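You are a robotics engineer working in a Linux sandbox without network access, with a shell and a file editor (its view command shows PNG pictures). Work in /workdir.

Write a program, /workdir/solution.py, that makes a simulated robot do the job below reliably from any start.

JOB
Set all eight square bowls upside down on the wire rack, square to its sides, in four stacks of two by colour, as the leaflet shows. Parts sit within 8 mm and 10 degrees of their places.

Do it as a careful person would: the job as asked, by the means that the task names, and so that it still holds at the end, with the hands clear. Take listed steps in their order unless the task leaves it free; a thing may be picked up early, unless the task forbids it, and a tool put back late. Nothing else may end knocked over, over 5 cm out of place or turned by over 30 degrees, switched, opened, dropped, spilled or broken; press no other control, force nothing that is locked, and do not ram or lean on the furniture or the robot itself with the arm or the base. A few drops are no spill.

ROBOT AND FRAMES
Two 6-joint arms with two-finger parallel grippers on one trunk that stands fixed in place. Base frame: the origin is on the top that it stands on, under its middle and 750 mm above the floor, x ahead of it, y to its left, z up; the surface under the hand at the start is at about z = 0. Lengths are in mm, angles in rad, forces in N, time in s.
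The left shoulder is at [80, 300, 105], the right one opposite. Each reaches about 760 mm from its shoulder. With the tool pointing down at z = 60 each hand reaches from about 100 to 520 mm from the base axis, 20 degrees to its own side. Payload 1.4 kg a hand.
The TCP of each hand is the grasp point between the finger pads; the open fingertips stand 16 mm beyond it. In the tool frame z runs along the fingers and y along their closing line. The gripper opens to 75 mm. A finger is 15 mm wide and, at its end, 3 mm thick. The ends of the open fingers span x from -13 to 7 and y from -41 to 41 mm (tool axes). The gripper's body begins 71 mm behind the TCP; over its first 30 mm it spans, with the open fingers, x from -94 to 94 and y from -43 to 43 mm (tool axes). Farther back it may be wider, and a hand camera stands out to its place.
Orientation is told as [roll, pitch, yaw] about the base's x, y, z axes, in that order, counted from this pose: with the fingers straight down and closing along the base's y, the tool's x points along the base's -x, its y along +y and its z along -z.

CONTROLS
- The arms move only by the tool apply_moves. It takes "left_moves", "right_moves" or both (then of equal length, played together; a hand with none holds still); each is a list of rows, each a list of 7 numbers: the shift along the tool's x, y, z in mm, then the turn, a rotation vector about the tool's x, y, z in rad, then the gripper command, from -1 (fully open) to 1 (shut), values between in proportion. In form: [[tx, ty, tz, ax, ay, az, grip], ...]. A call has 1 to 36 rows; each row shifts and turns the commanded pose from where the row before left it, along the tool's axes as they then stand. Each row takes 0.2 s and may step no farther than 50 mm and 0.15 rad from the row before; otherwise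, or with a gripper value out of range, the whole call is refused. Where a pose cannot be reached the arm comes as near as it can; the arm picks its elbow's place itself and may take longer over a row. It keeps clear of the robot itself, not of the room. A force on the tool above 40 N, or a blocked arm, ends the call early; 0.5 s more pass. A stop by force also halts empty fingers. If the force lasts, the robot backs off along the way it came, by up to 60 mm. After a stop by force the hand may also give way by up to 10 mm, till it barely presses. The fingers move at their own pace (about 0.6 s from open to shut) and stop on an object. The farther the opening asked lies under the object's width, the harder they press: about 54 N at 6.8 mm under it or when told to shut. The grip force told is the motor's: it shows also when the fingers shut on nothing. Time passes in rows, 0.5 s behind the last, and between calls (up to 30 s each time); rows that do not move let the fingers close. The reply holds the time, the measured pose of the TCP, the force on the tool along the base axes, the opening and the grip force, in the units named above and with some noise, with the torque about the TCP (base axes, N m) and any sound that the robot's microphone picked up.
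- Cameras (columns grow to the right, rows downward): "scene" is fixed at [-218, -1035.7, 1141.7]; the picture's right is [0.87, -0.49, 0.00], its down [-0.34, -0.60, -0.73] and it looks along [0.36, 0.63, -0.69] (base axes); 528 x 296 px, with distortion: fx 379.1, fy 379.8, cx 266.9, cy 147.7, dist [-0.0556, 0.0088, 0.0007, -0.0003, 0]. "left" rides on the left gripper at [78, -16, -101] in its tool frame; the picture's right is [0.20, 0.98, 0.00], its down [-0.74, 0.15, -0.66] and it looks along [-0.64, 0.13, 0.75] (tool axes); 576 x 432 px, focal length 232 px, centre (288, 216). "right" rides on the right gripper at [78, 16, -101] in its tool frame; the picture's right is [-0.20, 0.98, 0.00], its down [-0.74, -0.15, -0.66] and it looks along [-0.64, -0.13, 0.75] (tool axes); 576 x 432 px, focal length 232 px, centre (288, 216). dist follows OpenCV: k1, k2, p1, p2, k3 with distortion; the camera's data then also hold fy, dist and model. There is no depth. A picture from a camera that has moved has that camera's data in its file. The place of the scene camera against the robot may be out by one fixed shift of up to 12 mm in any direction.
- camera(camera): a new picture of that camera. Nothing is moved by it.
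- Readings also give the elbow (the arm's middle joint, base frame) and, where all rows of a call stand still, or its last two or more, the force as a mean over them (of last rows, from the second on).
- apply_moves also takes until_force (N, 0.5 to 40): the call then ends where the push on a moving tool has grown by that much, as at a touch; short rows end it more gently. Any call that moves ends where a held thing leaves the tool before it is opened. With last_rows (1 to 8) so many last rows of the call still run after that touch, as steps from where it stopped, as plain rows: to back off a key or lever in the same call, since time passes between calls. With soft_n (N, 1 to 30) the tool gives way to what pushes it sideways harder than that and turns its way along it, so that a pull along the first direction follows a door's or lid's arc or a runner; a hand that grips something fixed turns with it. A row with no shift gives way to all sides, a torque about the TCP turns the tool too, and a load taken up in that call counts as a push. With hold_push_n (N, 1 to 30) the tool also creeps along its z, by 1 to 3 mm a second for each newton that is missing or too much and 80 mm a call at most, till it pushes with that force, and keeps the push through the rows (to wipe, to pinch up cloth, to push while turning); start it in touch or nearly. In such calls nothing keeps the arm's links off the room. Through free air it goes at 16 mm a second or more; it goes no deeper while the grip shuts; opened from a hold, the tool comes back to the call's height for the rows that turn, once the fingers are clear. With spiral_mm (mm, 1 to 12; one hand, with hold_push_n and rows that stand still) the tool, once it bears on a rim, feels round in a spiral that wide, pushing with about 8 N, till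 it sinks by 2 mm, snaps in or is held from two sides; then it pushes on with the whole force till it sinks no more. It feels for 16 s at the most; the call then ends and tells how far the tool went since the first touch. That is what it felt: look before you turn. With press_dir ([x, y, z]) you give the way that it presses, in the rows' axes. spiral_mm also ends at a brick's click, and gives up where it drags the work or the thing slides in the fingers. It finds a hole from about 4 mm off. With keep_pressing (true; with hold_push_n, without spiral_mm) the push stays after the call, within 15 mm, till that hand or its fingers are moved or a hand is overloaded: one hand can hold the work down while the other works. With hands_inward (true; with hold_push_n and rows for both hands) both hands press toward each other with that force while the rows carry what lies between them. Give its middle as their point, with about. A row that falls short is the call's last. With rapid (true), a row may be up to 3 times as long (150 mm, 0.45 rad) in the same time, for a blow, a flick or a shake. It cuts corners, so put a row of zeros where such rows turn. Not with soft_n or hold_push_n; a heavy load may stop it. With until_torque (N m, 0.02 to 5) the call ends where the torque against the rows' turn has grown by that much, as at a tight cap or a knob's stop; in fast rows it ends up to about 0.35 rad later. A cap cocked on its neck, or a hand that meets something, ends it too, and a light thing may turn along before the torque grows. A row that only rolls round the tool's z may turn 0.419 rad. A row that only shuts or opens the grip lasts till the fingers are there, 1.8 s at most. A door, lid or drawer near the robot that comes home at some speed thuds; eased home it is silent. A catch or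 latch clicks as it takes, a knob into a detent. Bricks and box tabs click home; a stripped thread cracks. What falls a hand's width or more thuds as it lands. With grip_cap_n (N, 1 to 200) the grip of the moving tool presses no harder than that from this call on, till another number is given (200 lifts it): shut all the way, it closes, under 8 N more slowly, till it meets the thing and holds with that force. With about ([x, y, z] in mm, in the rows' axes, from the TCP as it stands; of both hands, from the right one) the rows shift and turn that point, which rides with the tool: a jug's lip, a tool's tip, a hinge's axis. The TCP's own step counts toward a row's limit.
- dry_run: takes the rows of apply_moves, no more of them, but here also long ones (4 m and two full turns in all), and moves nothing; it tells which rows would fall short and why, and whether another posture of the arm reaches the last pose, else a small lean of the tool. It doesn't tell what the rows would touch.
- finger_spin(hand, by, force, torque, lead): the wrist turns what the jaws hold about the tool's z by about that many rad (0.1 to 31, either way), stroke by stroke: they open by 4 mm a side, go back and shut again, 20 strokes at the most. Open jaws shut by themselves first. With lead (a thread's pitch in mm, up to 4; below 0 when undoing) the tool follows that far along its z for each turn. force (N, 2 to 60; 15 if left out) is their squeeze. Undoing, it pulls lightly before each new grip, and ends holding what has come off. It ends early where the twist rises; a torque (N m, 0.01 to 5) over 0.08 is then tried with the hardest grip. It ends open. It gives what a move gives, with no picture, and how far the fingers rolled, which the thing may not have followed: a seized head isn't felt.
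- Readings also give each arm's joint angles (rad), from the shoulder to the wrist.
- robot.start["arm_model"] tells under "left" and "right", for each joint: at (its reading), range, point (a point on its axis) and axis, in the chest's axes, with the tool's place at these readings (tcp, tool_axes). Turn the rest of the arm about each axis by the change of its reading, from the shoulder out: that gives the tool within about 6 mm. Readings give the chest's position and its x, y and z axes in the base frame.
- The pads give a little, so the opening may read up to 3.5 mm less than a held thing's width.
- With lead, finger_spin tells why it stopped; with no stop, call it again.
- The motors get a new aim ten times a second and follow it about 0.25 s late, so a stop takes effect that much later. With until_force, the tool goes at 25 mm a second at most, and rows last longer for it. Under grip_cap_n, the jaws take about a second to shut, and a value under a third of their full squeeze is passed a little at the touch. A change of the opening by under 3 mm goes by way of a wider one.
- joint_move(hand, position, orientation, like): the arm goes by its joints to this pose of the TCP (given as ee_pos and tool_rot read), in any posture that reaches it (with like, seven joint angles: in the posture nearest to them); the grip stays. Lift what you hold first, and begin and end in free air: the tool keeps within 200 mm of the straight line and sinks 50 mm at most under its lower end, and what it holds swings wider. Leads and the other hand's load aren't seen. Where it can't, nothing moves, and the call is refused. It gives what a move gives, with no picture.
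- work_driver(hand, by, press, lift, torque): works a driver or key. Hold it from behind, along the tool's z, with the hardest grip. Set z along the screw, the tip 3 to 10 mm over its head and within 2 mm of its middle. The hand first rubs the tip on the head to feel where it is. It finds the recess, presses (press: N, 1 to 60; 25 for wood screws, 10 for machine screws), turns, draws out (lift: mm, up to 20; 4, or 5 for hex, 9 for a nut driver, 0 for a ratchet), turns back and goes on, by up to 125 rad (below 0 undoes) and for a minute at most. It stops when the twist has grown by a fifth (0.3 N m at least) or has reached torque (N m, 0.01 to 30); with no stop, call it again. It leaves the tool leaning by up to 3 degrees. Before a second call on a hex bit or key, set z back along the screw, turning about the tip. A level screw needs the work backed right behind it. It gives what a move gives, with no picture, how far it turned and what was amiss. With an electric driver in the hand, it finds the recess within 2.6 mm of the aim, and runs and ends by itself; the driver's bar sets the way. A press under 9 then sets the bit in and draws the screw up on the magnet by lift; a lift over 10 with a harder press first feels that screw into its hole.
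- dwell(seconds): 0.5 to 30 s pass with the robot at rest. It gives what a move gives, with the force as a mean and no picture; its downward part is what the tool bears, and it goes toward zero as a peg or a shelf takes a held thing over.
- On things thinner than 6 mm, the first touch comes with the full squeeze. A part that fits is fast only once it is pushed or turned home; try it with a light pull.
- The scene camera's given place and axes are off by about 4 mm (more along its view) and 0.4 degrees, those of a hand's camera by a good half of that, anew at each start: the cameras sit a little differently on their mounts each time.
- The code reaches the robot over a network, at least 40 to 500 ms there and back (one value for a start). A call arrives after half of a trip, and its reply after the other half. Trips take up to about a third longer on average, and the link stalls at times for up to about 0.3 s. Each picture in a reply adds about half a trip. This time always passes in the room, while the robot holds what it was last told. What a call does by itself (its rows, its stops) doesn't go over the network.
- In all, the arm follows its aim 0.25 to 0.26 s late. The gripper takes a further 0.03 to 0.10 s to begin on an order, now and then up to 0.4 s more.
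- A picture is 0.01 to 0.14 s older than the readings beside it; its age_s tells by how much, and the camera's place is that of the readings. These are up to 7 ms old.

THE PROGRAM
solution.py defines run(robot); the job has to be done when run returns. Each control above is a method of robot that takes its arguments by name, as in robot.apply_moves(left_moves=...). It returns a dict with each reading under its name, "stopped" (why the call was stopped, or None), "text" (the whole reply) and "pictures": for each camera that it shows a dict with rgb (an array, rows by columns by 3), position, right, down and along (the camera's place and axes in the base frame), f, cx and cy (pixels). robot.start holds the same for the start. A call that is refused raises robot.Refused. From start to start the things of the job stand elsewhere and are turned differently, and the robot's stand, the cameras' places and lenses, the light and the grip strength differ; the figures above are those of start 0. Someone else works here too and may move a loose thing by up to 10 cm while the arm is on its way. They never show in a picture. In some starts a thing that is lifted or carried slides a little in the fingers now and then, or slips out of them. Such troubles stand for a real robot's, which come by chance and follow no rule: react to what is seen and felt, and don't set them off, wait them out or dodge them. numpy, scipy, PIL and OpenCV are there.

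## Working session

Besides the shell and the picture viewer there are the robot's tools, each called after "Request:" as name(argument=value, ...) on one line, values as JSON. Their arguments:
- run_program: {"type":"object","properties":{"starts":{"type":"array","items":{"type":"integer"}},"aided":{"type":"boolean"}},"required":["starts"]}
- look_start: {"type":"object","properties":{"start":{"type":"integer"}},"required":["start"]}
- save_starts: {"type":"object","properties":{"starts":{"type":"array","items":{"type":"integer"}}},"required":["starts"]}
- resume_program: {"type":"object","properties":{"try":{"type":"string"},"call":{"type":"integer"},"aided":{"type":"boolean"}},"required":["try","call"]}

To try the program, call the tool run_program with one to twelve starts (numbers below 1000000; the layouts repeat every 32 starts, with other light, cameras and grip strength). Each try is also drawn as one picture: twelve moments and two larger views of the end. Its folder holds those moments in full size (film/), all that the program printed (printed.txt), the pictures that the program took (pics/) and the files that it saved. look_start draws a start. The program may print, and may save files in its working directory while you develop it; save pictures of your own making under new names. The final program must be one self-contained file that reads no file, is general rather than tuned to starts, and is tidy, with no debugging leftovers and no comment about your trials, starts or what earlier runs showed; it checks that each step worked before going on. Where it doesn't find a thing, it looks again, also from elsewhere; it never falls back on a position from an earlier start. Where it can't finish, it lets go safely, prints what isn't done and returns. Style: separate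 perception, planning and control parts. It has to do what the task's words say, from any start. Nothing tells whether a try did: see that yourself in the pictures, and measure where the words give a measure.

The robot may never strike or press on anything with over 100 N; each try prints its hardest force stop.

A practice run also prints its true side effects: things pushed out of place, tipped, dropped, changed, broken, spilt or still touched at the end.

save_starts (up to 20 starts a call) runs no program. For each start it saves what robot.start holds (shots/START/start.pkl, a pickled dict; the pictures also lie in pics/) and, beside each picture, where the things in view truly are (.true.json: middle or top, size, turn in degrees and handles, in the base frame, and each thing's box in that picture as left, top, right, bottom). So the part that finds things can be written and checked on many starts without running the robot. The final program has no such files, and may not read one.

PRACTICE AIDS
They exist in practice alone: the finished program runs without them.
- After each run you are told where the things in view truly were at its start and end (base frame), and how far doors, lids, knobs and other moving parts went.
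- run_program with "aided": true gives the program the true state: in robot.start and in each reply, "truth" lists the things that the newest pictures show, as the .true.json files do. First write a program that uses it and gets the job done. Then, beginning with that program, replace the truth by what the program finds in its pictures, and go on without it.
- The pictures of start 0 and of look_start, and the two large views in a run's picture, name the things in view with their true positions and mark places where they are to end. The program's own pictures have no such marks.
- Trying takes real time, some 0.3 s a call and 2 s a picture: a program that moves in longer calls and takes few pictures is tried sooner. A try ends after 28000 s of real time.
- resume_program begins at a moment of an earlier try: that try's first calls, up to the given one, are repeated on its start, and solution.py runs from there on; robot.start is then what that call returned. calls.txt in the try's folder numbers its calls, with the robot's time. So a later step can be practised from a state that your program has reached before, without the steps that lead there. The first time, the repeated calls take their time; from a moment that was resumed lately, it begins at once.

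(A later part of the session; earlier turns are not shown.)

```bash
cd /workdir; cat src/c1_view.py src/c2_fingers.py src/c3_bowls.py src/c4_rack.py
```

```text
# ----------------------------------------------------------------------------
# Perception
# ----------------------------------------------------------------------------

# Marks in a picture's mask: what hides a thing, and what has the same colour as it.
HIDING, ALIKE = 1, 2


def chroma(rgb):
    """Colour as a point of the plane, grey at the origin, apart from brightness."""
    red, green, blue = rgb[..., 0], rgb[..., 1], rgb[..., 2]
    top = np.maximum(np.maximum(red, green), blue) + 8
    return np.stack([(red - 0.5 * (green + blue)) / top, 0.866 * (green - blue) / top], -1)


def resemblance(chromas, shade):
    """How much of a shade chromas have, less what they stray from its hue."""
    aim = np.float32(shade) / np.float32(np.dot(shade, shade))
    along, across = chromas @ aim, np.abs(chromas @ np.array([-aim[1], aim[0]]))
    return along - 2.0 * np.maximum(across - 0.15, 0)


def sample(image, pixels):
    """Bilinear samples of an image at pixels of any shape."""
    flat = np.asarray(pixels, np.float32).reshape(-1, 2)
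    grid = np.resize(flat, (len(flat) // 512 + 1, 512, 2))
    values = cv2.remap(image, grid, None, cv2.INTER_LINEAR, borderMode=cv2.BORDER_REPLICATE)
    return values.reshape((-1,) + image.shape[2:])[:len(flat)].reshape(np.shape(pixels)[:-1] + image.shape[2:])


class View:
    """A picture, freed of distortion, with the pose that was told for its camera."""

    def __init__(self, picture, white=None):
        self.focal = np.array([picture["f"], picture.get("fy", picture["f"])])
        self.middle = np.array([picture["cx"], picture["cy"]]) - 0.5
        self.rgb = np.asarray(picture["rgb"], np.float32)
        if np.any(picture.get("dist", 0)):
            lens = np.array([[self.focal[0], 0, self.middle[0]], [0, self.focal[1], self.middle[1]], [0, 0, 1]])
            self.rgb = cv2.undistort(self.rgb, lens, np.array(picture["dist"], float))
        axes = np.array([picture["right"], picture["down"], picture["along"]]).T
        self.pose = frame(Rotation.from_matrix(axes).as_matrix(), picture["position"])
        self.size = np.array(self.rgb.shape[1::-1])
        self.hidden = np.zeros(self.rgb.shape[:2], np.uint8)
        self.white = self.find_white() if white is None else white
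        self.soft = cv2.GaussianBlur(self.rgb, (0, 0), 0.7)
        self.shades = np.log(self.soft + 25)
        self.chroma = chroma(self.soft * (self.white.mean() / self.white).astype(np.float32))
        self._likeness = {}

    def find_white(self):
        """The colour of the bright, nearly grey things, chiefly the table."""
        pixels = self.rgb[::4, ::4].reshape(-1, 3)
        pixels = pixels[np.linalg.norm(chroma(pixels), axis=1) < 0.3]
        level = pixels.mean(axis=1)
        bright = pixels[(level >= np.percentile(level, 45)) & (level <= np.percentile(level, 92))]
        return np.maximum(np.median(bright, axis=0), 1.0)

    def likeness(self, colour):
        """About 1 where the picture has that bowl colour (or "any"), and 0 where it is grey or has another."""
        if not self._likeness:
            raw = np.array([np.max([resemblance(self.chroma, shade) for shade in shades], axis=0)
                            for shades in COLOURS.values()])
            self._likeness = dict(zip(COLOURS, np.clip(raw - 2 * (raw.max(axis=0) - raw), -0.2, 0.9)), any=raw.max(axis=0))
        return self._likeness[colour]

    def project(self, points):
        """Pixels of points that are given in the camera's frame."""
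        return points[..., :2] / np.maximum(points[..., 2:], 1.0) * self.focal + self.middle

    def rays(self, pixels):
        flat = (np.asarray(pixels, float) - self.middle) / self.focal
        return np.concatenate([flat, np.ones_like(flat[..., :1])], -1)

    def shows(self, pixels, marks=HIDING, border=3):
        """Which pixels lie in the picture and bear none of these marks."""
        inside = ((pixels >= border) & (pixels <= self.size - 1 - border)).all(axis=-1)
        cells = np.clip(np.round(pixels), 0, self.size - 1).astype(int)
        return inside & (self.hidden[cells[..., 1], cells[..., 0]] & marks == 0)

    def covered(self, bodies, grow=0):
        """Mask of convex bodies, each a set of points in the camera's frame."""
        mask = np.zeros_like(self.hidden)
        for points in bodies:
            points = points[points[:, 2] > 8]
            if len(points) >= 3:
                pixels = np.clip(self.project(points), -4000, 4000)
                cv2.fillConvexPoly(mask, cv2.convexHull(np.round(pixels * 8).astype(np.int32)), 1, shift=3)
        if grow:
            mask = cv2.dilate(mask, cv2.getStructuringElement(cv2.MORPH_ELLIPSE, (2 * grow + 1, 2 * grow + 1)))
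        return mask

    def normal_slopes(self, pose, points, normals):
        """How many pixels points move along their normals for a step of the body's pose."""
        seen = carry(pose, points)
        scaled = normals * self.focal / seen[:, 2:]
        pull = np.c_[scaled, -(scaled * seen[:, :2]).sum(axis=1) / seen[:, 2]] @ pose[:3, :3]
        return np.c_[pull, np.cross(points, pull)]


class Fit:
    """A body's pose, its doubt, how much of the body was seen and how well it matched."""

    def __init__(self, pose, pose_doubt, seen, matched):
        self.pose, self.doubt, self.seen, self.matched = pose, pose_doubt, seen, matched

    def surprises(self, expected, expected_doubt):
        step = step_between(expected, self.pose)
        return step @ np.linalg.solve(expected_doubt + self.doubt, step) > 20


NO_FIT = Fit(None, None, 0.0, 0.0)


def robust_step(slopes, gaps, weights, scale, pull, information):
    """Gauss-Newton step that closes the gaps, ignores stray ones and heeds a prior."""
    step = np.zeros(len(pull))
    for _ in range(4):
        trust = weights / (1 + ((gaps - slopes @ step) / scale) ** 2) ** 2
        normal = slopes.T @ (slopes * trust[:, None]) + information
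        step = np.linalg.solve(normal, slopes.T @ (trust * gaps) + information @ pull)
    return step, normal


def refine_edges(view, pixels, normals):
    """Offsets along the normals to where the colour is halfway between its two sides."""
    offsets = np.arange(-3, 3.01, 0.5)
    colours = sample(view.rgb, pixels[:, None] + offsets[:, None] * normals[:, None])
    inner, outer = colours[:, :2].mean(axis=1), colours[:, -2:].mean(axis=1)
    change = inner - outer
    share = ((colours - outer[:, None]) * change[:, None]).sum(-1) / ((change ** 2).sum(-1)[:, None] + 1)
    return 0.5 * (np.clip(share, 0, 1).sum(axis=1) - len(offsets) / 2)
def finger_outline(view, tool, opening):
    """Points on the edges of both fingers that the hand's camera sees, with pixels and normals."""
    points, ahead = [], []
    for side in (1, -1):
        tip = finger_corners(opening, side, FINGER[:1, 0])[0]
        lines = [finger_corners(opening, side, np.linspace(13.5, -26, 25))[:, 0],
                 finger_corners(opening, side, np.linspace(13.5, -42, 31))[:, 2],
                 np.linspace(tip[0], tip[1], 7)[1:]]
        points += [line[:-1] for line in lines]
        ahead += [line[1:] for line in lines]
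    points = np.vstack(points)
    pixels = view.project(carry(tool, points))
    along = unit(view.project(carry(tool, np.vstack(ahead))) - pixels)
    return points, pixels, np.c_[along[:, 1], -along[:, 0]]


def find_camera_mount(view, told_tool, opening):
    """The camera's true pose in the tool frame, from where its picture shows the open fingers."""
    told = inverse(view.pose) @ told_tool

    def contrast(spots, normals):
        return np.linalg.norm(sample(view.shades, spots + normals) - sample(view.shades, spots - normals), axis=-1)

    _, pixels, normals = finger_outline(view, told, opening)
    shifts = lattice(range(-16, 17, 2), range(-16, 17, 2))
    best = shifts[np.minimum(contrast(pixels + shifts[:, None], 2 * normals), 1.5).mean(axis=1).argmax()]
    error = np.r_[told[:3, :3].T @ np.r_[0.55 * best, 0], 0, 0, 0]
    for reach in (7, 6, 5, 4, 3, 3, 3, 2, 2, 2):
        tool = stepped(told, error)
        points, pixels, normals = finger_outline(view, tool, opening)
        offsets = np.arange(-reach, reach + 0.1, 0.5)
        strength = contrast(pixels[:, None] + offsets[:, None] * normals[:, None], normals[:, None])
        gaps = offsets[strength.argmax(axis=1)]
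        gaps += np.clip(refine_edges(view, pixels + gaps[:, None] * normals, normals), -1, 1)
        found = strength.max(axis=1) > 0.25
        error += robust_step(view.normal_slopes(tool, points, normals), gaps, 4.0 * found, max(0.6, reach / 2.5),
                             -error, np.linalg.inv(doubt(2.5, 0.3)))[0]
    return inverse(stepped(told, error * (np.mean(found & (np.abs(gaps) < 1)) > 0.5)))
EDGE_LOSS = 0.45


def bowl_outline(view, pose, count=120, shape=BOWL_SHAPE):
    """Evenly spaced points of a bowl's outline: on the bowl, as pixels, and their outward normals."""
    pixels = view.project(carry(pose, shape))
    hull = cv2.convexHull(pixels.astype(np.float32), returnPoints=False)[:, 0]
    after = np.roll(hull, -1)
    sides = pixels[after] - pixels[hull]
    lengths = np.maximum(np.linalg.norm(sides, axis=1), 1e-6)
    ends = np.cumsum(lengths)
    marks = (np.arange(count) + 0.5) * ends[-1] / count
    k = np.searchsorted(ends, marks)
    share = (1 - (ends[k] - marks) / lengths[k])[:, None]
    points = shape[hull[k]] * (1 - share) + shape[after[k]] * share
    return points, view.project(carry(pose, points)), unit(np.c_[sides[k, 1], -sides[k, 0]])


def bowl_share(view, pose, colour=None):
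    """How much of a bowl at that pose would be seen; with a colour, how much of what is seen has it."""
    pose = inverse(view.pose) @ pose
    if pose[2, 3] < 55:
        return 0.0
    _, pixels, _ = bowl_outline(view, pose, 40)
    middle = pixels.mean(axis=0)
    pixels = middle + np.array([0.4, 0.7, 0.9])[:, None, None] * (pixels - middle)
    seen = view.shows(pixels)
    if colour is None:
        return seen.mean()
    return (seen & (sample(view.likeness(colour), pixels) > 0.3)).sum() / max(seen.sum(), 1)


def find_bowl_edges(view, colour, pixels, normals, reach):
    """Along each normal, the offset at which a colour ends for good, and how far that can be trusted.

    Glare whitens parts of a bowl. So from afar an early end counts for little, and close by it is the
    sharp edge at or beyond the colour's end that counts.
    """
    offsets = np.arange(-reach - 3, reach + 3.01)
    spots = pixels[:, None] + offsets[:, None] * normals[:, None]
    clear = view.shows(spots, HIDING | ALIKE * (offsets > 0))
    ahead = np.maximum.accumulate((sample(view.likeness(colour), spots) * clear)[:, ::-1], axis=1)[:, ::-1]
    falls = ahead[:, 1:-5] - ahead[:, 5:-1]
    strength = np.minimum(falls / 0.4, 1.5) * (falls > 0.16) * (ahead[:, 1:-5] > 0.35)
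    if reach <= 4:
        shades = sample(view.shades, spots)
        edges = np.linalg.norm(shades[:, 2:-4] - shades[:, 4:-2], axis=-1)
        glare = (shades[:, 1:-5].mean(axis=-1) > np.log(view.white.mean())) & (ahead[:, 5:-1] < 0.35) & (edges > 0.3)
        strength = np.maximum(strength, 0.8 * glare) * edges / (edges + 0.15)
    strength *= clear[:, :-6] & clear[:, 3:-3] & clear[:, 6:]
    offsets = offsets[3:-3]
    best = np.argmax(strength * (1 - 0.4 * (offsets / reach) ** 2), axis=1)
    gaps, trust = offsets[best], np.minimum(2 * strength[np.arange(len(best)), best], 1)
    if reach > 4:
        return gaps, np.where(gaps < -1, 0.2, 1) * trust
    return gaps + np.clip(refine_edges(view, pixels + gaps[:, None] * normals, normals), -1, 1) + EDGE_LOSS, trust


def fit_bowl(views, colour, guess, guess_doubt, shape=BOWL_SHAPE):
    """Moves a guessed bowl, or a nested pair, until in each picture its outline lies on the edge of its colour."""
    pose, information = guess, np.linalg.inv(guess_doubt)
    widest = [np.clip(24 * view.focal[0] / apart(view.pose, guess)[0], 6, 24) for view in views]
    for reaches in (*np.geomspace(widest, 3, 6).round(), *np.outer((3, 2, 2), np.ones(len(views)))):
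        rows, seen, found = [], [], []
        for view, reach in zip(views, reaches):
            own = inverse(view.pose) @ pose
            points, pixels, normals = bowl_outline(view, own, shape=shape)
            gaps, trust = find_bowl_edges(view, colour, pixels, normals, reach)
            rows.append(np.c_[np.c_[view.normal_slopes(own, points, normals), gaps] / max(0.7, reach / 3), 0.5 * trust])
            seen.append(view.shows(pixels + 4 * normals, HIDING | ALIKE) & view.shows(pixels - 4 * normals))
            found.append(seen[-1] & (trust > 0.4) & (np.abs(gaps) < 1.5))
        rows = np.vstack(rows)
        step, normal = robust_step(rows[:, :6], rows[:, 6], rows[:, 7], 1.5, step_between(pose, guess), information)
        pose = stepped(pose, step)
    return Fit(pose, np.linalg.inv(normal), np.mean(seen), np.sum(found) / max(np.sum(seen), 1))


def find_patches(view, colour, taken):
    """Middles of the patches of a colour that lie outside a mask, the largest first."""
    patches = cv2.morphologyEx((view.likeness(colour) > 0.4).astype(np.uint8), cv2.MORPH_CLOSE, np.ones((5, 5)))
    depth = cv2.distanceTransform(np.pad(patches & (taken == 0), 1), cv2.DIST_L2, 5)[1:-1, 1:-1]
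    found = []
    while depth.max() > 5 and len(found) < 6:
        radius, pixel = depth.max(), np.unravel_index(depth.argmax(), depth.shape)[::-1]
        found.append(np.array(pixel, float))
        cv2.circle(depth, tuple(map(int, pixel)), int(2 * radius), 0, -1)
    return found
RACK_MATCH = 0.07


def rack_lines(eye):
    """The rack's wires and those edges of its bars that face an eye, as ends and radii."""
    lines = [(*ends, WIRE_RADIUS) for ends in RACK_WIRES]
    for bar in RACK_BARS:
        along = np.argmax(bar[1] - bar[0])
        first, second = (along + 1) % 3, (along + 2) % 3
        for i, j in itertools.product((0, 1), repeat=2):
            if (eye[first] > bar[i, first]) == i or (eye[second] > bar[j, second]) == j:
                ends = bar.copy()
                ends[:, first], ends[:, second] = bar[i, first], bar[j, second]
                lines.append((*ends, 0.0))
    return lines


def rack_profiles(view, pose, reach):
    """For short pieces of the rack's lines: their middles, normals, and how well each pixel offset suits them."""
    pieces = []
    for start, end, radius in rack_lines(inverse(pose)[:3, 3]):
        marks = np.linspace(start, end, int(np.linalg.norm(end - start) / 24) + 1)
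        pieces += [np.r_[a, b, radius] for a, b in zip(marks, marks[1:])]
    pieces = np.array(pieces)
    first, last = carry(pose, pieces[:, :3]), carry(pose, pieces[:, 3:6])
    a, b = view.project(first), view.project(last)
    lengths = np.linalg.norm(b - a, axis=1)
    use = (np.minimum(first[:, 2], last[:, 2]) > 30) & (lengths > 4) & view.shows((a + b) / 2, border=6)
    pieces, a, b, lengths = pieces[use], a[use], b[use], lengths[use]
    along = unit(b - a)
    normals = np.c_[along[:, 1], -along[:, 0]]
    offsets = np.arange(-reach - 10, reach + 10.1, 0.5)
    spots = (a + b)[:, None] / 2 + (np.minimum(lengths, 30)[:, None] * np.linspace(-0.45, 0.45, 6))[..., None] \
        * along[:, None]
    spots = spots[:, None] + offsets[:, None, None] * normals[:, None, None]
    shades = sample(view.shades, spots).mean(axis=2)
    edges = np.linalg.norm(np.roll(shades, 1, axis=1) - np.roll(shades, -1, axis=1), axis=-1)
    edges = edges / (edges + 0.06)
    half = np.round(2 * pieces[:, 6] * view.focal[0] / first[use, 2]).astype(int).clip(2, 16) * (pieces[:, 6] > 0)
    rows, columns = np.arange(len(pieces))[:, None], np.arange(len(offsets))
    suits = np.sqrt(edges[rows, (columns - half[:, None]) % len(offsets)]
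                    * edges[rows, (columns + half[:, None]) % len(offsets)])
    suits -= ndimage.uniform_filter1d(suits, 25, axis=1)
    suits *= ndimage.minimum_filter1d(view.shows(spots).all(axis=2).astype(np.float32), 9, axis=1)
    weights = np.sqrt(np.minimum(lengths, 30) / 30)[:, None]
    return (pieces[:, :3] + pieces[:, 3:6]) / 2, normals, (weights * suits[:, 20:-20]).astype(np.float32)


def anneal(slopes, profiles, pull, information, blurs, count):
    """The step of a pose that lays most pieces on their peaks, by a search from coarse to fine."""
    random = np.random.default_rng(0)
    middle, rows = profiles.shape[1] // 2, np.arange(len(profiles)) * profiles.shape[1]
    stiffness = slopes.T @ slopes / len(slopes)

    def jitter(normal):
        return random.standard_normal((count, 6)) @ np.linalg.cholesky(np.linalg.inv(normal)).T

    steps = jitter(information + stiffness / (middle / 3) ** 2)
    for blur in blurs:
        table = ndimage.gaussian_filter1d(ndimage.maximum_filter1d(profiles, 2 * int(blur) + 1, axis=1), blur, axis=1)
        table[:, [0, -1]] = 0
        cells = np.clip((2 * steps @ slopes.T + middle + 0.5).astype(np.int32), 0, 2 * middle)
        scores = table.ravel()[cells + rows].sum(axis=1) - 0.3 * (((steps - pull) @ information) * (steps - pull)).sum(1)
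        elite = steps[np.argsort(-scores)[:count // 12]]
        steps = np.resize(elite, (count, 6)) + jitter(4 * information + stiffness / (0.35 * blur) ** 2)
        steps[:len(elite)] = elite
    return elite[0]


def fit_rack(view, guess, guess_doubt, reaches):
    """Moves a guessed rack until its wires and bars lie on lines of the picture."""
    pose, information = guess, np.linalg.inv(guess_doubt)
    for reach in reaches:
        points, normals, profiles = rack_profiles(view, pose, reach)
        if len(points) < 12:
            return Fit(guess, guess_doubt, 0.0, 0.0)
        blurs = np.geomspace(min(reach / 4, 5), 1, 6 + reach // 3)
        profiles[np.abs(points[:, 2] - WIRE_HEIGHT) < 0.01] *= 0.5
        pose = stepped(pose, anneal(view.normal_slopes(pose, points, normals), profiles,
                                    step_between(pose, guess), information, blurs, 150 * reach))
    for reach in (3, 2, 2):
        points, normals, profiles = rack_profiles(view, pose, reach)
        if len(points) < 12:
            return Fit(guess, guess_doubt, 0.0, 0.0)
        peaks = np.maximum(profiles - 0.6 * profiles.max(axis=1, keepdims=True), 1e-6)
        gaps = peaks @ np.arange(-reach, reach + 0.1, 0.5) / peaks.sum(axis=1)
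        weights = np.clip(profiles.max(axis=1) / 0.2, 0, 1) ** 2
        step, normal = robust_step(view.normal_slopes(pose, points, normals), gaps, weights, 1.2,
                                   step_between(pose, guess), information)
        pose = stepped(pose, step)
    wires = np.abs(points[:, 2] - WIRE_HEIGHT) < 0.01
    peaks = profiles[:, 2 * reach - 1:2 * reach + 2].mean(axis=1)
    scores = [peaks[group].sum() / (group.sum() + 15) for group in (wires, ~wires)]
    return Fit(pose, np.linalg.inv(normal), len(points) / 300, 0.25 * scores[0] + 0.75 * scores[1])


def find_rack(view, guesses, guess_doubt, reaches):
    """The best fit from several guesses. The wires look alike, so it is tried some wires farther on, too."""
    best = max((fit_rack(view, guess, guess_doubt, reaches) for guess in guesses), key=lambda fit: fit.matched)
    loose = guess_doubt + doubt((20, 5, 0), 0)
    for _ in range(3):
        rivals = [fit_rack(view, best.pose @ shift(x=k * WIRE_PITCH), loose, (10,)) for k in (-3, -2, -1, 1, 2, 3)]
        rivals = [fit for fit in rivals if fit.matched > best.matched and apart(fit.pose, best.pose)[0] > 8]
        if not rivals:
            break
        best = max(rivals, key=lambda fit: fit.matched)
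    return best
```

```bash
cd /workdir; cat src/c5_world.py; cat src/e1_space.py
```

```text
SIGHT = 580.0


class Limb:
    """What is known of one arm: its kinematics as told and as calibrated, its posture and its camera."""

    def __init__(self, start, name):
        self.name = name
        self.told = self.model = Kinematics(start, name)
        self.note(start)
        view = View(start["pictures"][name])
        self.white = view.white
        self.told_mount = inverse(self.tool) @ view.pose
        self.mount = find_camera_mount(view, self.tool, self.width)

    def note(self, reading):
        rot = Rotation.from_euler("xyz", reading[self.name + "_tool_rot"]).as_matrix() @ TOOL_DOWN
        self.joints = self.told.joints(frame(rot, reading[self.name + "_ee_pos"]))
        self.width = reading[self.name + "_grip_width"]
        self.angles = reading[self.name + "_joint angles"]

    @property
    def tool(self):
        return self.model.pose(self.joints)

    def bodies(self):
        """The arm and its hand as convex bodies in the base frame; the hand's come first."""
        spokes = unit(lattice((-1, 0, 1), (-1, 0, 1), (-1, 0, 1)))
        balls = zip(*self.model.balls(self.joints, wrist_balls(self.name)))
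        tool = self.tool
        return [carry(tool, body) for body in hand_bodies(self.width)] + [m + r * spokes for m, r in balls]


class Calibration:
    """The errors of both arms and the rack's place, estimated together from sightings of the rack."""

    ARM = np.r_[np.radians([2.0] * 6), [6.0] * 3, np.radians([0.5] * 3), [1.0] * 3, np.radians([0.3] * 3)]
    RACK = np.array([25.0, 25.0, 0.1])
    CREEP = np.r_[0.02 * ARM, 0.02 * ARM, 0.3, 0.3, 0.001]

    def __init__(self):
        self.state = np.zeros(39)
        self.doubt = np.diag(np.r_[self.ARM, self.ARM, self.RACK] ** 2)

    @staticmethod
    def arm(limb, state):
        return limb.told.corrected(state[18 * HANDS.index(limb.name):][:18])

    @staticmethod
    def rack(state):
        return shift(*state[36:38]) @ turn(z=state[38])

    def move_rack(self, pose):
        """Forgets where the rack was, and takes it to be near that pose."""
        self.state[36:] = *pose[:2, 3], np.arctan2(pose[1, 0], pose[0, 0])
        self.doubt[36:], self.doubt[:, 36:] = 0, 0
        self.doubt[36:, 36:] = np.diag(self.RACK ** 2)

    def expect(self, limb, state):
        """The rack's pose in a hand's camera, and its slopes by the state."""
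        poses = np.array([inverse(self.arm(limb, s).pose(limb.joints) @ limb.mount) @ self.rack(s)
                          for s in np.vstack([state, state + 1e-4 * np.eye(len(state))])])
        return poses[0], step_between(poses[0], poses[1:]).T / 1e-4

    def update(self, limb, seen, noise):
        """An iterated Kalman step for one sighting."""
        state, before = self.state, self.doubt + np.diag(self.CREEP ** 2)
        for _ in range(3):
            expected, slopes = self.expect(limb, state)
            gain = before @ slopes.T @ np.linalg.inv(slopes @ before @ slopes.T + noise)
            state = self.state + gain @ (step_between(expected, seen) + slopes @ (state - self.state))
        after = before - gain @ slopes @ before
        self.state, self.doubt = state, (after + after.T) / 2


class HandView(View):
    """A hand's picture, with its camera's pose as calibrated and the arms as they stood before it."""

    def __init__(self, picture, limb, other):
        super().__init__(picture, limb.white)
        limb.joints = limb.told.joints(self.pose @ inverse(limb.told_mount))
        self.limb, self.pose = limb, limb.tool @ limb.mount
        self.doubt, self.on_rack, self.strays = doubt(2.0, 0.6), False, {}
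        self.own_hand = self.covered([self.own(body) for body in limb.bodies()[:10]], 2)
        self.other_arm = [self.own(body) for body in other.bodies()]

    def own(self, points):
        """Points of the base frame in the camera's frame."""
        return carry(inverse(self.pose), points)

    def arms(self, within=np.inf):
        """Mask of the own hand, and of what is nearer than so far of the other arm."""
        near = [body for body in self.other_arm if np.linalg.norm(body.mean(axis=0)) < within]
        return self.own_hand | self.covered(near, 2)

    def ray(self, pixel):
        return self.pose[:3, :3] @ unit(self.rays(pixel))

    def in_plain_sight(self, points):
        """At which points a bowl would have been found in this picture."""
        self.hidden = cv2.dilate(self.arms(), np.ones((31, 31)))
        points = self.own(points)
        near = (points[:, 2] > 80) & (np.linalg.norm(points, axis=1) < SIGHT - 60)
        return near & self.shows(self.project(points), border=45)


class Bowl:
    """A bowl. While a limb holds it, local is its pose in that tool's frame; else in the base frame."""

    def __init__(self, colour, pose, pose_doubt=None, support=None):
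        self.colour, self.local, self.doubt, self.support = colour, pose, pose_doubt, support
        self.holder = self.grasp = None
        self.tried = []
        self.matched = self.sightings = self.shifts = 0
        self.placed = self.from_rack = self.given_up = False

    @property
    def pose(self):
        return self.local if self.holder is None else self.holder.tool @ self.local

    @property
    def middle(self):
        return self.pose[:3, 3]

    @property
    def mouth_up(self):
        return self.pose[2, 2] > 0

    @property
    def askew(self):
        return abs(self.pose[2, 2]) < 0.975

    @property
    def body(self):
        return carry(self.pose, BOWL_SHAPE[::4])

    def taken(self, limb, grasp):
        self.local, self.holder, self.grasp = inverse(grasp.held), limb, grasp
        self.support, self.placed, self.tried = None, False, []

    def move_to(self, pose):
        self.local = pose if self.holder is None else inverse(self.holder.tool) @ pose

    def levelled(self, support):
        """Its pose if it lay flat at that height."""
        pose = self.pose
        edge = pose[:2, np.argmin(np.abs(pose[2, :2]))]
        return alike(resting(*pose[:2, 3], support, np.arctan2(edge[1], edge[0]), self.mouth_up), pose)
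# ----------------------------------------------------------------------------
# Planning
# ----------------------------------------------------------------------------

WORKSPACE = np.array([(-160, -720), (700, 720)])
TRUNK_RADIUS = 55.0
LEAFLET_LEAN, LEAFLET_HEIGHT = 0.35, 300.0
RESTS = {hand: np.array([(side * swing, -0.35, 1.5, 1.2, 0, 0) for swing in (0, 0.6, 1.2)])
         for hand, side in zip(HANDS, (1, -1))}
BOWL_BALLS = np.c_[lattice((-24, 0, 24), (-24, 0, 24), [3]), [25.0] * 9]


def ball_distance(points, middles, radii):
    squares = (points ** 2).sum(-1)[..., None] - 2 * points @ np.swapaxes(middles, -1, -2) \
        + (middles ** 2).sum(-1)[..., None, :]
    return (np.sqrt(np.maximum(squares, 0)) - radii).min(axis=-1)


def gap_between(balls, others):
    """The least distance between two sets of middles and radii."""
    return (ball_distance(balls[0], *others) - balls[1]).min(axis=-1)


def efforts(poses):
    """The lengths of the steps along tool poses, in rows at an easy pace."""
    distances, angles = apart(poses[..., :-1, :, :], poses[..., 1:, :, :])
    return np.maximum(distances / 36, angles / 6.3)


def hand_load(limb, opening, load=None):
    """Balls that cover a hand, and a bowl at that pose in it."""
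    balls = hand_balls(limb.name, opening)
    return balls if load is None else np.vstack([balls, np.c_[carry(load, BOWL_BALLS[:, :3]), BOWL_BALLS[:, 3]]])


class Space:
    """The room that one arm has. Bowls that it is to ignore are left out; the other arm would stand aside."""

    def __init__(self, world, limb, on_hand, ignoring=(), floor=0.0):
        self.model, self.on_hand, self.rack = limb.model, on_hand, world.rack
        self.floor = floor if world.rack is not None else RACK_BARS[0, 1, 2]
        bowls = [bowl for bowl in world.bowls if bowl not in ignoring and bowl.holder is not limb]
        self.bowls = [bowl.pose for bowl in bowls if bowl.pose[2, 3] + BOWL_HEIGHT / 2 > floor]
        other = world.other(limb)
        joints = RESTS[other.name][-1] if other in ignoring else other.joints
        middles, radii = other.model.balls(joints, hand_load(other, other.width))
        self.balls = np.vstack([other.model.base - [0, 0, 30], middles]), np.r_[70, radii]
        # The leaflet stands behind the things of the job, so the arms keep to the near side of them.
        far = world.rack_guess[0, 3] + (55 if world.rack is None else RACK_HALF[0] + 15)
        middles, radii = self.model.balls(limb.joints, hand_load(limb, limb.width))
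        reached = [middles + radii[:, None] * (1, 0, 0)] + [bowl.middle + (65, 0, -22) for bowl in world.bowls]
        x, y, z = np.vstack(reached).T
        self.far = [np.max(x - LEAFLET_LEAN * z, where=side * y > 0, initial=far) for side in (1, -1)]

    def distance(self, points):
        """How far points are from the nearest thing above the floor."""
        x, y, z = np.moveaxis(points, -1, 0)
        behind = np.where(y > 0, *self.far) + LEAFLET_LEAN * np.minimum(z, LEAFLET_HEIGHT) - x
        gaps = [np.maximum(behind, z - LEAFLET_HEIGHT), np.hypot(x, y) - TRUNK_RADIUS,
                -box_distance(points[..., :2], *WORKSPACE), ball_distance(points, *self.balls)]
        gaps += [bowl_distance(points, pose) for pose in self.bowls]
        if self.rack is not None:
            gaps.append(rack_distance(points, self.rack))
        return np.min(gaps, axis=0)

    def room(self, joints, for_links=0.0):
        """For each posture, the least gap in mm between the arm and anything else. The links may ask for more."""
        middles, radii = self.model.balls(np.nan_to_num(joints), self.on_hand)
        order = np.arange(len(radii))
        gaps = np.minimum(self.distance(middles), middles[..., 2] - self.floor * (order >= 2)) - radii
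        gap = (gaps - for_links * (order < ARM_BALLS)).min(axis=-1)
        hand, base = middles[..., ARM_BALLS:, :], self.model.base
        for offsets, radius in ((np.maximum(hand - base, (-np.inf, -np.inf, 0)), 80), (hand - middles[..., :1, :], 35),
                                (hand - middles[..., 1:2, :], 30)):
            gap = np.minimum(gap, (np.linalg.norm(offsets, axis=-1) - radii[ARM_BALLS:]).min(axis=-1) - radius)
        wrist = middles[..., ARM_BALLS - 1, :2] - base[:2]
        ahead = wrist[..., 0] * np.cos(joints[..., 0]) + wrist[..., 1] * np.sin(joints[..., 0])
        return np.nan_to_num(np.minimum(gap, ahead - 55), nan=-100.0)

    def ease(self, tools, least_room=3.0):
        """For rows of tool poses, how easily the arm takes all of them: about 1 at best, under 0 if it cannot."""
        joints = self.model.joints(tools)
        slack = self.model.slack(joints).min(axis=-1)
        room = np.full(slack.shape, -100.0)
        room[slack > 0.05] = self.room(joints[slack > 0.05], 6 - least_room).min(axis=-1)
        shares = np.minimum([(slack - 0.05) / 0.2, (room - least_room) / 25], 1.5)
        return np.where(shares.min(axis=0) > 0, 0.8 * np.minimum(shares.min(axis=0), 1) + 0.15 * shares.mean(axis=0), -9)

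    def route(self, start, goal, random, margin=35.0):
        """Postures that lead from start to goal with as much room as can be had, and the room that they lack."""
        low, high = self.model.low + 0.06, self.model.high - 0.06
        shares = np.linspace(0, 1, 28)[:, None]
        bows = np.sin(np.pi * shares * [1, 2, 3]) / [1, 2, 3]
        direct = start + shares * (goal - start)
        ends = self.room(np.array([start, goal]))
        wanted = np.minimum(margin, np.minimum(ends[0] + 250 * shares, ends[1] + 250 * (1 - shares)))[:, 0]

        def judge(bends):
            paths = np.clip(direct + bows @ bends, np.minimum(low, direct), np.maximum(high, direct))
            lack = np.maximum(wanted - self.room(paths), 0)
            length = np.linalg.norm(np.diff(paths, axis=-2) * [3, 3, 2, 1, 1, 0.6], axis=-1).sum(-1)
            return length + 0.02 * (lack ** 2).mean(-1) + 0.1 * lack.max(-1), lack.max(-1), paths

        best, width = np.zeros((3, 6)), np.full((3, 6), 0.4)
        for trial in range(14):
            if (trial == 0 or trial > 3) and judge(best)[1] < 4:
                break
            bends = np.concatenate([best[None], best + width * random.standard_normal((60, 3, 6))])
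            elite = bends[np.argsort(judge(bends)[0])[:8]]
            best, width = elite[0], 0.5 * width + 0.45 * elite.std(axis=0)
        _, lack, path = judge(best)
        return path, max(lack, 12 - ends[1])
```

```bash
cd /workdir; cat src/c6_world.py
```

```text
class World:
    """Where the arms, the rack and the bowls are, as the hands' cameras tell."""

    CAMERA = doubt(1.0, 0.25)
    SLIDE = doubt((5, 1.5, 5), (3, 9, 3))
    LYING = doubt((0, 0, 0.7), (0.7, 0.7, 0))
    NUDGED, SHIFTED, TUMBLED = doubt((2, 2, 0), (0, 0, 3)), doubt((15, 15, 0), (0, 0, 15)), doubt(15, 25)
    TUMBLES = np.array([turn(z=heading) @ turn(y=tilt) @ turn(z=twist) for twist in (0, np.pi / 4)
                        for tilt, count in ((0, 1), (0.7, 5), (1.6, 6), (2.5, 6), (np.pi, 1))
                        for heading in np.arange(count) * 2 * np.pi / count])

    def __init__(self, start):
        self.limbs = {name: Limb(start, name) for name in HANDS}
        self.calibration = Calibration()
        self.rack = None
        self.bowls, self.lost = [], []
        self.views = collections.deque(maxlen=6)
        self.between_hands = shift(*np.mean([limb.tool[:2, 3] for limb in self.limbs.values()], axis=0))

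    @property
    def rack_guess(self):
        """Where to look for the rack."""
        return self.between_hands if self.rack is None else self.rack

    def forget(self, bowl):
        self.bowls.remove(bowl)
        self.lost.append(bowl.middle)

    def drop(self, limb):
        """Notes that a hand holds nothing."""
        bowl = self.held_by(limb)
        if bowl is not None:
            print(f"the {bowl.colour} bowl has slipped from the {limb.name} hand")
            self.forget(bowl)

    def other(self, limb):
        return self.limbs[OTHER[limb.name]]

    def held_by(self, limb):
        return next((bowl for bowl in self.bowls if bowl.holder is limb), None)

    def missing(self):
        return [colour for colour in STACKS for _ in range(2 - sum(b.colour == colour for b in self.bowls))]

    def twin(self, bowl):
        return next((other for other in self.bowls if other.colour == bowl.colour and other is not bowl), None)

    def over_deck(self, point, beyond=0.0):
        return self.rack is not None and (np.abs(carry(inverse(self.rack), point)[:2]) < RACK_HALF + beyond).all()

    def on_rack(self, bowl):
        return bowl.holder is None and bowl.middle[2] > DECK and self.over_deck(bowl.middle, 30)

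    def uncovered(self):
        return [bowl for bowl in self.bowls if not any(self.covers(upper, bowl) for upper in self.bowls)]

    def doubtful(self):
        """The bowls on the rack that may not lie flat, and have not yet been seen from enough sides."""
        return [bowl for bowl in self.uncovered() if self.on_rack(bowl) and bowl.support is None and bowl.sightings < 4]

    def covers(self, upper, lower):
        """Whether one bowl lies in or on another."""
        offset = upper.middle - lower.middle
        return upper.holder is None and offset[2] > NESTING / 2 and np.hypot(*offset[:2]) < 30 + 2 * offset[2] < 140

    def nested_under(self, bowl):
        """The bowl's twin, if the two make a stack upside down."""
        twin = self.twin(bowl)
        if twin is None or bowl.holder or twin.holder or bowl.mouth_up:
            return None
        return twin if np.linalg.norm(carry(bowl.pose, (0, 0, NESTING)) - twin.middle) < 0.7 * NESTING else None

    def expect_rack(self, view):
        """Masks what hides the rack, and gives its expected pose in the camera's frame and the doubt of that."""
        view.hidden = view.arms() | cv2.dilate((view.likeness("any") > 0.6).astype(np.uint8), np.ones((5, 5)))
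        expected, slopes = self.calibration.expect(view.limb, self.calibration.state)
        return expected, slopes @ self.calibration.doubt @ slopes.T + handed_on(view.doubt, expected)

    def note_rack(self, view, fit):
        """Calibrates on a sighting of the rack; the bowls on it go along with it."""
        calibration = self.calibration
        calibration.update(view.limb, fit.pose, fit.doubt + handed_on(self.CAMERA, fit.pose))
        rack = calibration.rack(calibration.state)
        for bowl in filter(self.on_rack, self.bowls):
            bowl.local = rack @ inverse(self.rack) @ bowl.local
        self.rack = rack
        for limb in self.limbs.values():
            limb.model = calibration.arm(limb, calibration.state)
        view.pose, view.doubt, view.on_rack = rack @ inverse(fit.pose), self.CAMERA, True

    def sight_rack(self, view, widely=False):
        """Finds the rack where it is expected, or widely round there."""
        if self.rack is None:
            if not widely:
                return False
            self.calibration.move_rack(self.rack_guess)
        expected, known = self.expect_rack(view)
        loose = known + handed_on(doubt(3, 1), expected)
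        if widely:
            x, y = lattice(range(-135, 136, 45), range(-135, 136, 45)).T
            yaw = 0.15 * np.resize([-1, 1], len(x)) * (self.rack is not None)
            guesses = inverse(view.pose) @ self.rack_guess @ shift(x, y) @ turn(z=yaw)
            fit = find_rack(view, guesses, loose + doubt((20, 20, 0), (0, 0, 6)), (36, 8))
        else:
            fit = find_rack(view, [expected], loose, (36, 8) if np.trace(known[:3, :3]) > 150 else (14, 6))
        if not fit.matched > RACK_MATCH:
            return False
        if self.rack is None or fit.surprises(expected, known):
            self.calibration.move_rack(view.pose @ fit.pose)
            self.views.clear()
        self.note_rack(view, fit)
        return True

    def rack_unchanged(self, view):
        """A quick check from close by: whether the rack and the bowls on it show where they are expected."""
        expected, known = self.expect_rack(view)
        fit = fit_rack(view, expected, known, (8,))
        if not fit.matched > RACK_MATCH or fit.surprises(expected, known):
            return False
        for bowl in filter(self.on_rack, self.bowls):
            self.hide_before(view, bowl, [self.nested_under(bowl)])
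            if bowl_share(view, bowl.pose) > 0.3 and bowl_share(view, bowl.pose, bowl.colour) < 0.65:
                return False
        self.note_rack(view, fit)
        return True

    def hide_before(self, view, bowl, ignoring=()):
        """Masks what stands before a bowl, and marks its twin, which would blur its outline."""
        distance = np.linalg.norm(view.own(bowl.middle))
        view.hidden = view.arms(distance + 15)
        if bowl.middle[2] < DECK and bowl.holder is None:
            view.hidden |= view.covered([view.own(carry(self.rack, lattice(*bar.T))) for bar in RACK_BARS], 1)
        for other in self.bowls:
            if other is not bowl and other not in ignoring:
                if other.colour == bowl.colour or np.linalg.norm(view.own(other.middle)) < distance:
                    view.hidden |= view.covered([view.own(other.body)], 2) * (ALIKE if other.colour == bowl.colour else HIDING)

    def fit(self, view, bowl, pose_doubt, ignoring=(), shape=BOWL_SHAPE):
        """Fits a bowl to a picture, starting from where it is taken to be."""
        self.hide_before(view, bowl, ignoring)
        guess = bowl.pose if bowl.support is None else bowl.levelled(bowl.support)
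        if bowl.holder is not view.limb:
            pose_doubt = pose_doubt + handed_on(view.doubt, inverse(view.pose) @ guess)
        return fit_bowl([view], bowl.colour, guess, pose_doubt, shape)

    def note_bowl(self, view, bowl, fit):
        bowl.move_to(fit.pose)
        bowl.matched = fit.matched
        bowl.doubt = fit.doubt + handed_on(self.CAMERA, inverse(view.pose) @ fit.pose)

    def lying_at(self, view, colour, pixel, ignoring, or_pair):
        """What best explains a patch of a colour: a bowl flat on the table or the rack, or a stack of two there."""
        ray, best = view.ray(pixel), (NO_FIT, None)
        for support in (0.0, DECK, DECK + NESTING)[:2 + or_pair]:
            distance = (support + BOWL_HEIGHT / 2 - view.pose[2, 3]) / ray[2]
            point = view.pose[:3, 3] + distance * ray
            if not 80 < distance < SIGHT or support and not self.over_deck(point):
                continue
            shape, ways_up = (PAIR_SHAPE, [False]) if support > DECK else (BOWL_SHAPE, [True, False])
            for mouth_up, yaw in itertools.product(ways_up, (0, np.pi / 6, np.pi / 3)):
                bowl = Bowl(colour, resting(*point[:2], support, yaw, mouth_up), support=support)
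                fit = self.fit(view, bowl, self.LYING + self.SHIFTED, ignoring, shape)
                if fit.seen > 0.5 and fit.matched > best[0].matched and bowl_share(view, fit.pose, colour) > 0.75:
                    best = fit, support
        return best

    def put_under(self, bowl, pose):
        """Notes that a bowl's twin lies flat on the rack at that pose."""
        twin = self.twin(bowl)
        if twin is None:
            twin = Bowl(bowl.colour, None)
            self.bowls.append(twin)
        twin.local, twin.doubt, twin.support = pose, bowl.doubt, DECK

    def pair_up(self, bowl, paired):
        """Notes that a bowl's twin lies nested under it, or that it does not."""
        twin = self.twin(bowl)
        if paired:
            self.put_under(bowl, bowl.pose @ shift(z=NESTING))
        elif twin is not None and np.linalg.norm(twin.middle - bowl.middle) < 2 * NESTING:
            self.forget(twin)

    def possible(self, pose, twin):
        """Whether a bowl could lie so without being inside the table, the rack or a twin that is upside down."""
        shape = carry(pose, BOWL_SHAPE[::4])
        gaps = rack_distance(shape, self.rack) if pose[2, 3] > DECK else shape[:, 2] + 5
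        if twin is not None and not twin.mouth_up and twin.holder is None:
            gaps = np.minimum(gaps, bowl_distance(shape, twin.pose))
        return gaps.min() > -7

    def track(self, view, bowl):
        """Fits a known bowl anew. Tells whether that worked, or None if the picture does not tell."""
        inner, twin, bowl.matched = self.nested_under(bowl), self.twin(bowl), 0
        self.hide_before(view, bowl, [inner])
        if bowl_share(view, bowl.pose) < 0.5:
            return None
        bare = bowl_share(view, bowl.pose, "any") < 0.6
        known = bowl.doubt if bowl.support is None else self.LYING
        if bowl.holder is not None:
            known = handed_on(self.SLIDE, bowl.local)
        shape, paired = (BOWL_SHAPE, None) if inner is None else (PAIR_SHAPE, True)
        fit = self.fit(view, bowl, known + self.NUDGED, [inner], shape)
        if fit.matched < 0.85:
            fit = max(fit, self.fit(view, bowl, known + self.SHIFTED, [inner], shape), key=lambda f: f.matched)
        if fit.matched < 0.85 and bowl.holder is None and not bowl.askew:
            rival, support = self.lying_at(view, bowl.colour, view.project(view.own(fit.pose[:3, 3])), [bowl, inner],
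                                           twin is inner)
            if rival.matched > max(fit.matched + 0.1, 0.8) and self.possible(rival.pose, None if inner else twin):
                fit, bowl.support, paired = rival, support, support > DECK
        if fit.seen < 0.3 or fit.matched < 0.7:
            return False if bare else None
        self.note_bowl(view, bowl, fit)
        if paired is not None and bowl.support is not None:
            self.pair_up(bowl, paired)
        if paired and not inner:
            bowl.support, bowl.sightings = None, 0
        return True

    def showing(self, bowl):
        """The latest pictures that show much of a bowl, from not too near."""
        views = []
        for view in reversed(self.views):
            self.hide_before(view, bowl)
            if 200 < apart(view.pose, bowl.pose)[0] < SIGHT and bowl_share(view, bowl.pose) > 0.5 \
                    and (view.on_rack or not self.on_rack(bowl)):
                views.append(view)
        return views[:4]

    def fits_from(self, views, bowl, guesses, pose_doubt, twin=None, shape=BOWL_SHAPE):
        """Fits of a bowl, with that twin beside it, to several pictures at once, the best first."""
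        for view in views:
            self.hide_before(view, bowl, [other for other in self.bowls if other.colour == bowl.colour])
            view.hidden |= ALIKE * view.covered([view.own(twin.body)] if twin else [], 2)
        fits = [fit_bowl(views, bowl.colour, guess, pose_doubt, shape) for guess in guesses]
        fits = [fit for fit in fits if all(bowl_share(view, fit.pose, bowl.colour) > 0.75 for view in views)]
        return sorted(fits, key=lambda fit: -fit.matched * np.sqrt(fit.seen))

    def tumbles(self, views, bowl, twin):
        """The possible fits of a bowl that may lie in any way."""
        fits = self.fits_from(views, bowl, shift(*bowl.middle) @ self.TUMBLES, self.TUMBLED, twin)
        return [fit for fit in fits if fit.seen > 0.35 and self.possible(fit.pose, twin)]

    def leaning(self, views, near):
        """Fits of two bowls of which one leans on the other. The upper one's match is that of their joint outline."""
        flat = near.levelled(DECK) @ (UPSIDE_DOWN if near.mouth_up else np.eye(4))
        upper, lower = Bowl(near.colour, shift(z=2 * NESTING) @ flat), Bowl(near.colour, flat)
        starts = shift(*lattice((-12, 12), (-12, 12)).T) @ flat @ turn(z=np.array([-0.5, 0.2, -0.2, 0.5]))
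        for first in self.tumbles(views, upper, lower)[:4] + self.tumbles(views, upper, None)[:4]:
            fit, guesses = first, [flat, *starts]
            for _ in range(2):
                upper.local = fit.pose
                below = (self.fits_from(views, lower, guesses, self.LYING + self.SHIFTED, upper) or [None])[0]
                if below is not None:
                    lower.local, guesses = below.pose, [below.pose]
                    fit = (self.fits_from(views, upper, [fit.pose], self.TUMBLED, lower) or [fit])[0]
            if below is not None and fit.seen > 0.35 and self.possible(fit.pose, lower):
                fit.matched = np.average([fit.matched, below.matched], weights=[fit.seen, below.seen])
                yield fit, below

    def study(self, view, bowl):
        """Fits a bowl that may lie in any way to this picture and the last ones at once; tells whether that worked."""
        views, inner, twin = self.showing(bowl), self.nested_under(bowl), self.twin(bowl)
        if len(views) < 2 or view not in views:
            return False
        beside, below = None if inner else twin, None
        fits = self.fits_from(views, bowl, [bowl.pose], self.TUMBLED, beside, PAIR_SHAPE if inner else BOWL_SHAPE)
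        settled = fits and fits[0].seen > 0.35 and bowl.doubt is not None and not bowl.askew
        fit = fits[0] if settled else NO_FIT
        if fit.matched < 0.85:
            on_twin = twin and self.on_rack(twin) and self.covers(bowl, twin) and not (twin.askew or twin.mouth_up)
            rivals = [(rival, None) for rival in self.tumbles(views, bowl, beside) if inner or not on_twin]
            if on_twin or twin is None and self.on_rack(bowl):
                rivals += self.leaning(views, twin or bowl)
            rival = max(rivals, key=lambda pair: pair[0].matched, default=(NO_FIT, None))
            if rival[0].matched > fit.matched + 0.07:
                fit, below = rival
        if fit.matched < 0.75:
            return False
        self.note_bowl(view, bowl, fit)
        bowl.support = None
        if below is not None:
            self.put_under(bowl, below.pose)
        return True

    def crossing(self, view, ray, other_view, other_ray):
        """The point where the rays of two pictures cross, if a bowl could lie there."""
        eyes, rays = np.array([view.pose[:3, 3], other_view.pose[:3, 3]]), np.array([ray, other_ray])
        distances = np.linalg.lstsq(np.c_[ray, -other_ray], eyes[1] - eyes[0], rcond=None)[0]
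        points = eyes + distances[:, None] * rays
        if ray @ other_ray > 0.97 or np.linalg.norm(points[0] - points[1]) > 35 \
                or not 80 < distances.min() <= distances.max() < SIGHT or not 0 < points[0, 2] < DECK + 130:
            return None
        return points.mean(axis=0)

    def discover(self, view, colour):
        """Looks for a bowl in the patches of a colour which no known bowl explains, and gives it."""
        twin = next((bowl for bowl in self.bowls if bowl.colour == colour), None)
        pixels = find_patches(view, colour, view.covered([view.own(twin.body)] if twin else [], 2))
        for pixel in pixels:
            fit, support = self.lying_at(view, colour, pixel, [], twin is None)
            if fit.seen > 0.55 and fit.matched > 0.8 and self.possible(fit.pose, twin) \
                    and not (twin and apart(fit.pose, twin.pose)[0] < 0.7 * NESTING):
                bowl = Bowl(colour, None, support=support if support <= DECK else None)
                self.bowls.append(bowl)
                self.note_bowl(view, bowl, fit)
                if support > DECK:
                    self.pair_up(bowl, True)
                return bowl
        view.strays[colour] = [ray for ray in map(view.ray, pixels) if ray[2] < -0.25][:2]
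        points = [self.crossing(view, ray, old, old_ray) for ray in view.strays[colour]
                  for old in reversed(self.views) if old is not view for old_ray in old.strays.get(colour, [])]
        for point in [point for point in points if point is not None][:3]:
            self.bowls.append(Bowl(colour, shift(*point)))
            bowl = self.bowls[-1]
            if self.study(view, bowl):
                return bowl
            self.bowls.remove(bowl)
        return None

    def come_to_rest(self, bowl):
        """Notes that a bowl lies flat once it was seen so twice."""
        if bowl.holder is None and bowl.support is None and bowl.sightings >= 2:
            for support in (0.0, DECK, DECK + NESTING):
                distance, angle = apart(bowl.pose, bowl.levelled(support))
                if distance < 4 and angle < 6:
                    bowl.support = support

    def sight_bowls(self, view, target=None):
        """Follows the known bowls, forgets those that are gone and looks for the missing. Gives those it saw."""
        seen = []
        if not any(bowl.holder for bowl in self.bowls):
            self.views.append(view)
        for bowl in sorted(self.bowls, key=lambda b: apart(b.pose, view.pose)[0]):
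            out_of_sight = self.on_rack(bowl) and not view.on_rack or apart(bowl.pose, view.pose)[0] > SIGHT
            if bowl is not target and (bowl.holder or out_of_sight) or bowl not in self.uncovered():
                continue
            verdict = self.track(view, bowl)
            if verdict is not False and (bowl.support is None or self.on_rack(bowl) and bowl.matched < 0.8):
                verdict = self.study(view, bowl) or verdict
            if verdict:
                seen.append(bowl)
                bowl.sightings += 1
                self.come_to_rest(bowl)
            elif verdict is not None and bowl.holder is None:
                self.forget(bowl)
        for colour in self.missing():
            if colour in self.missing() and (bowl := self.discover(view, colour)):
                seen.append(bowl)
        return seen
```

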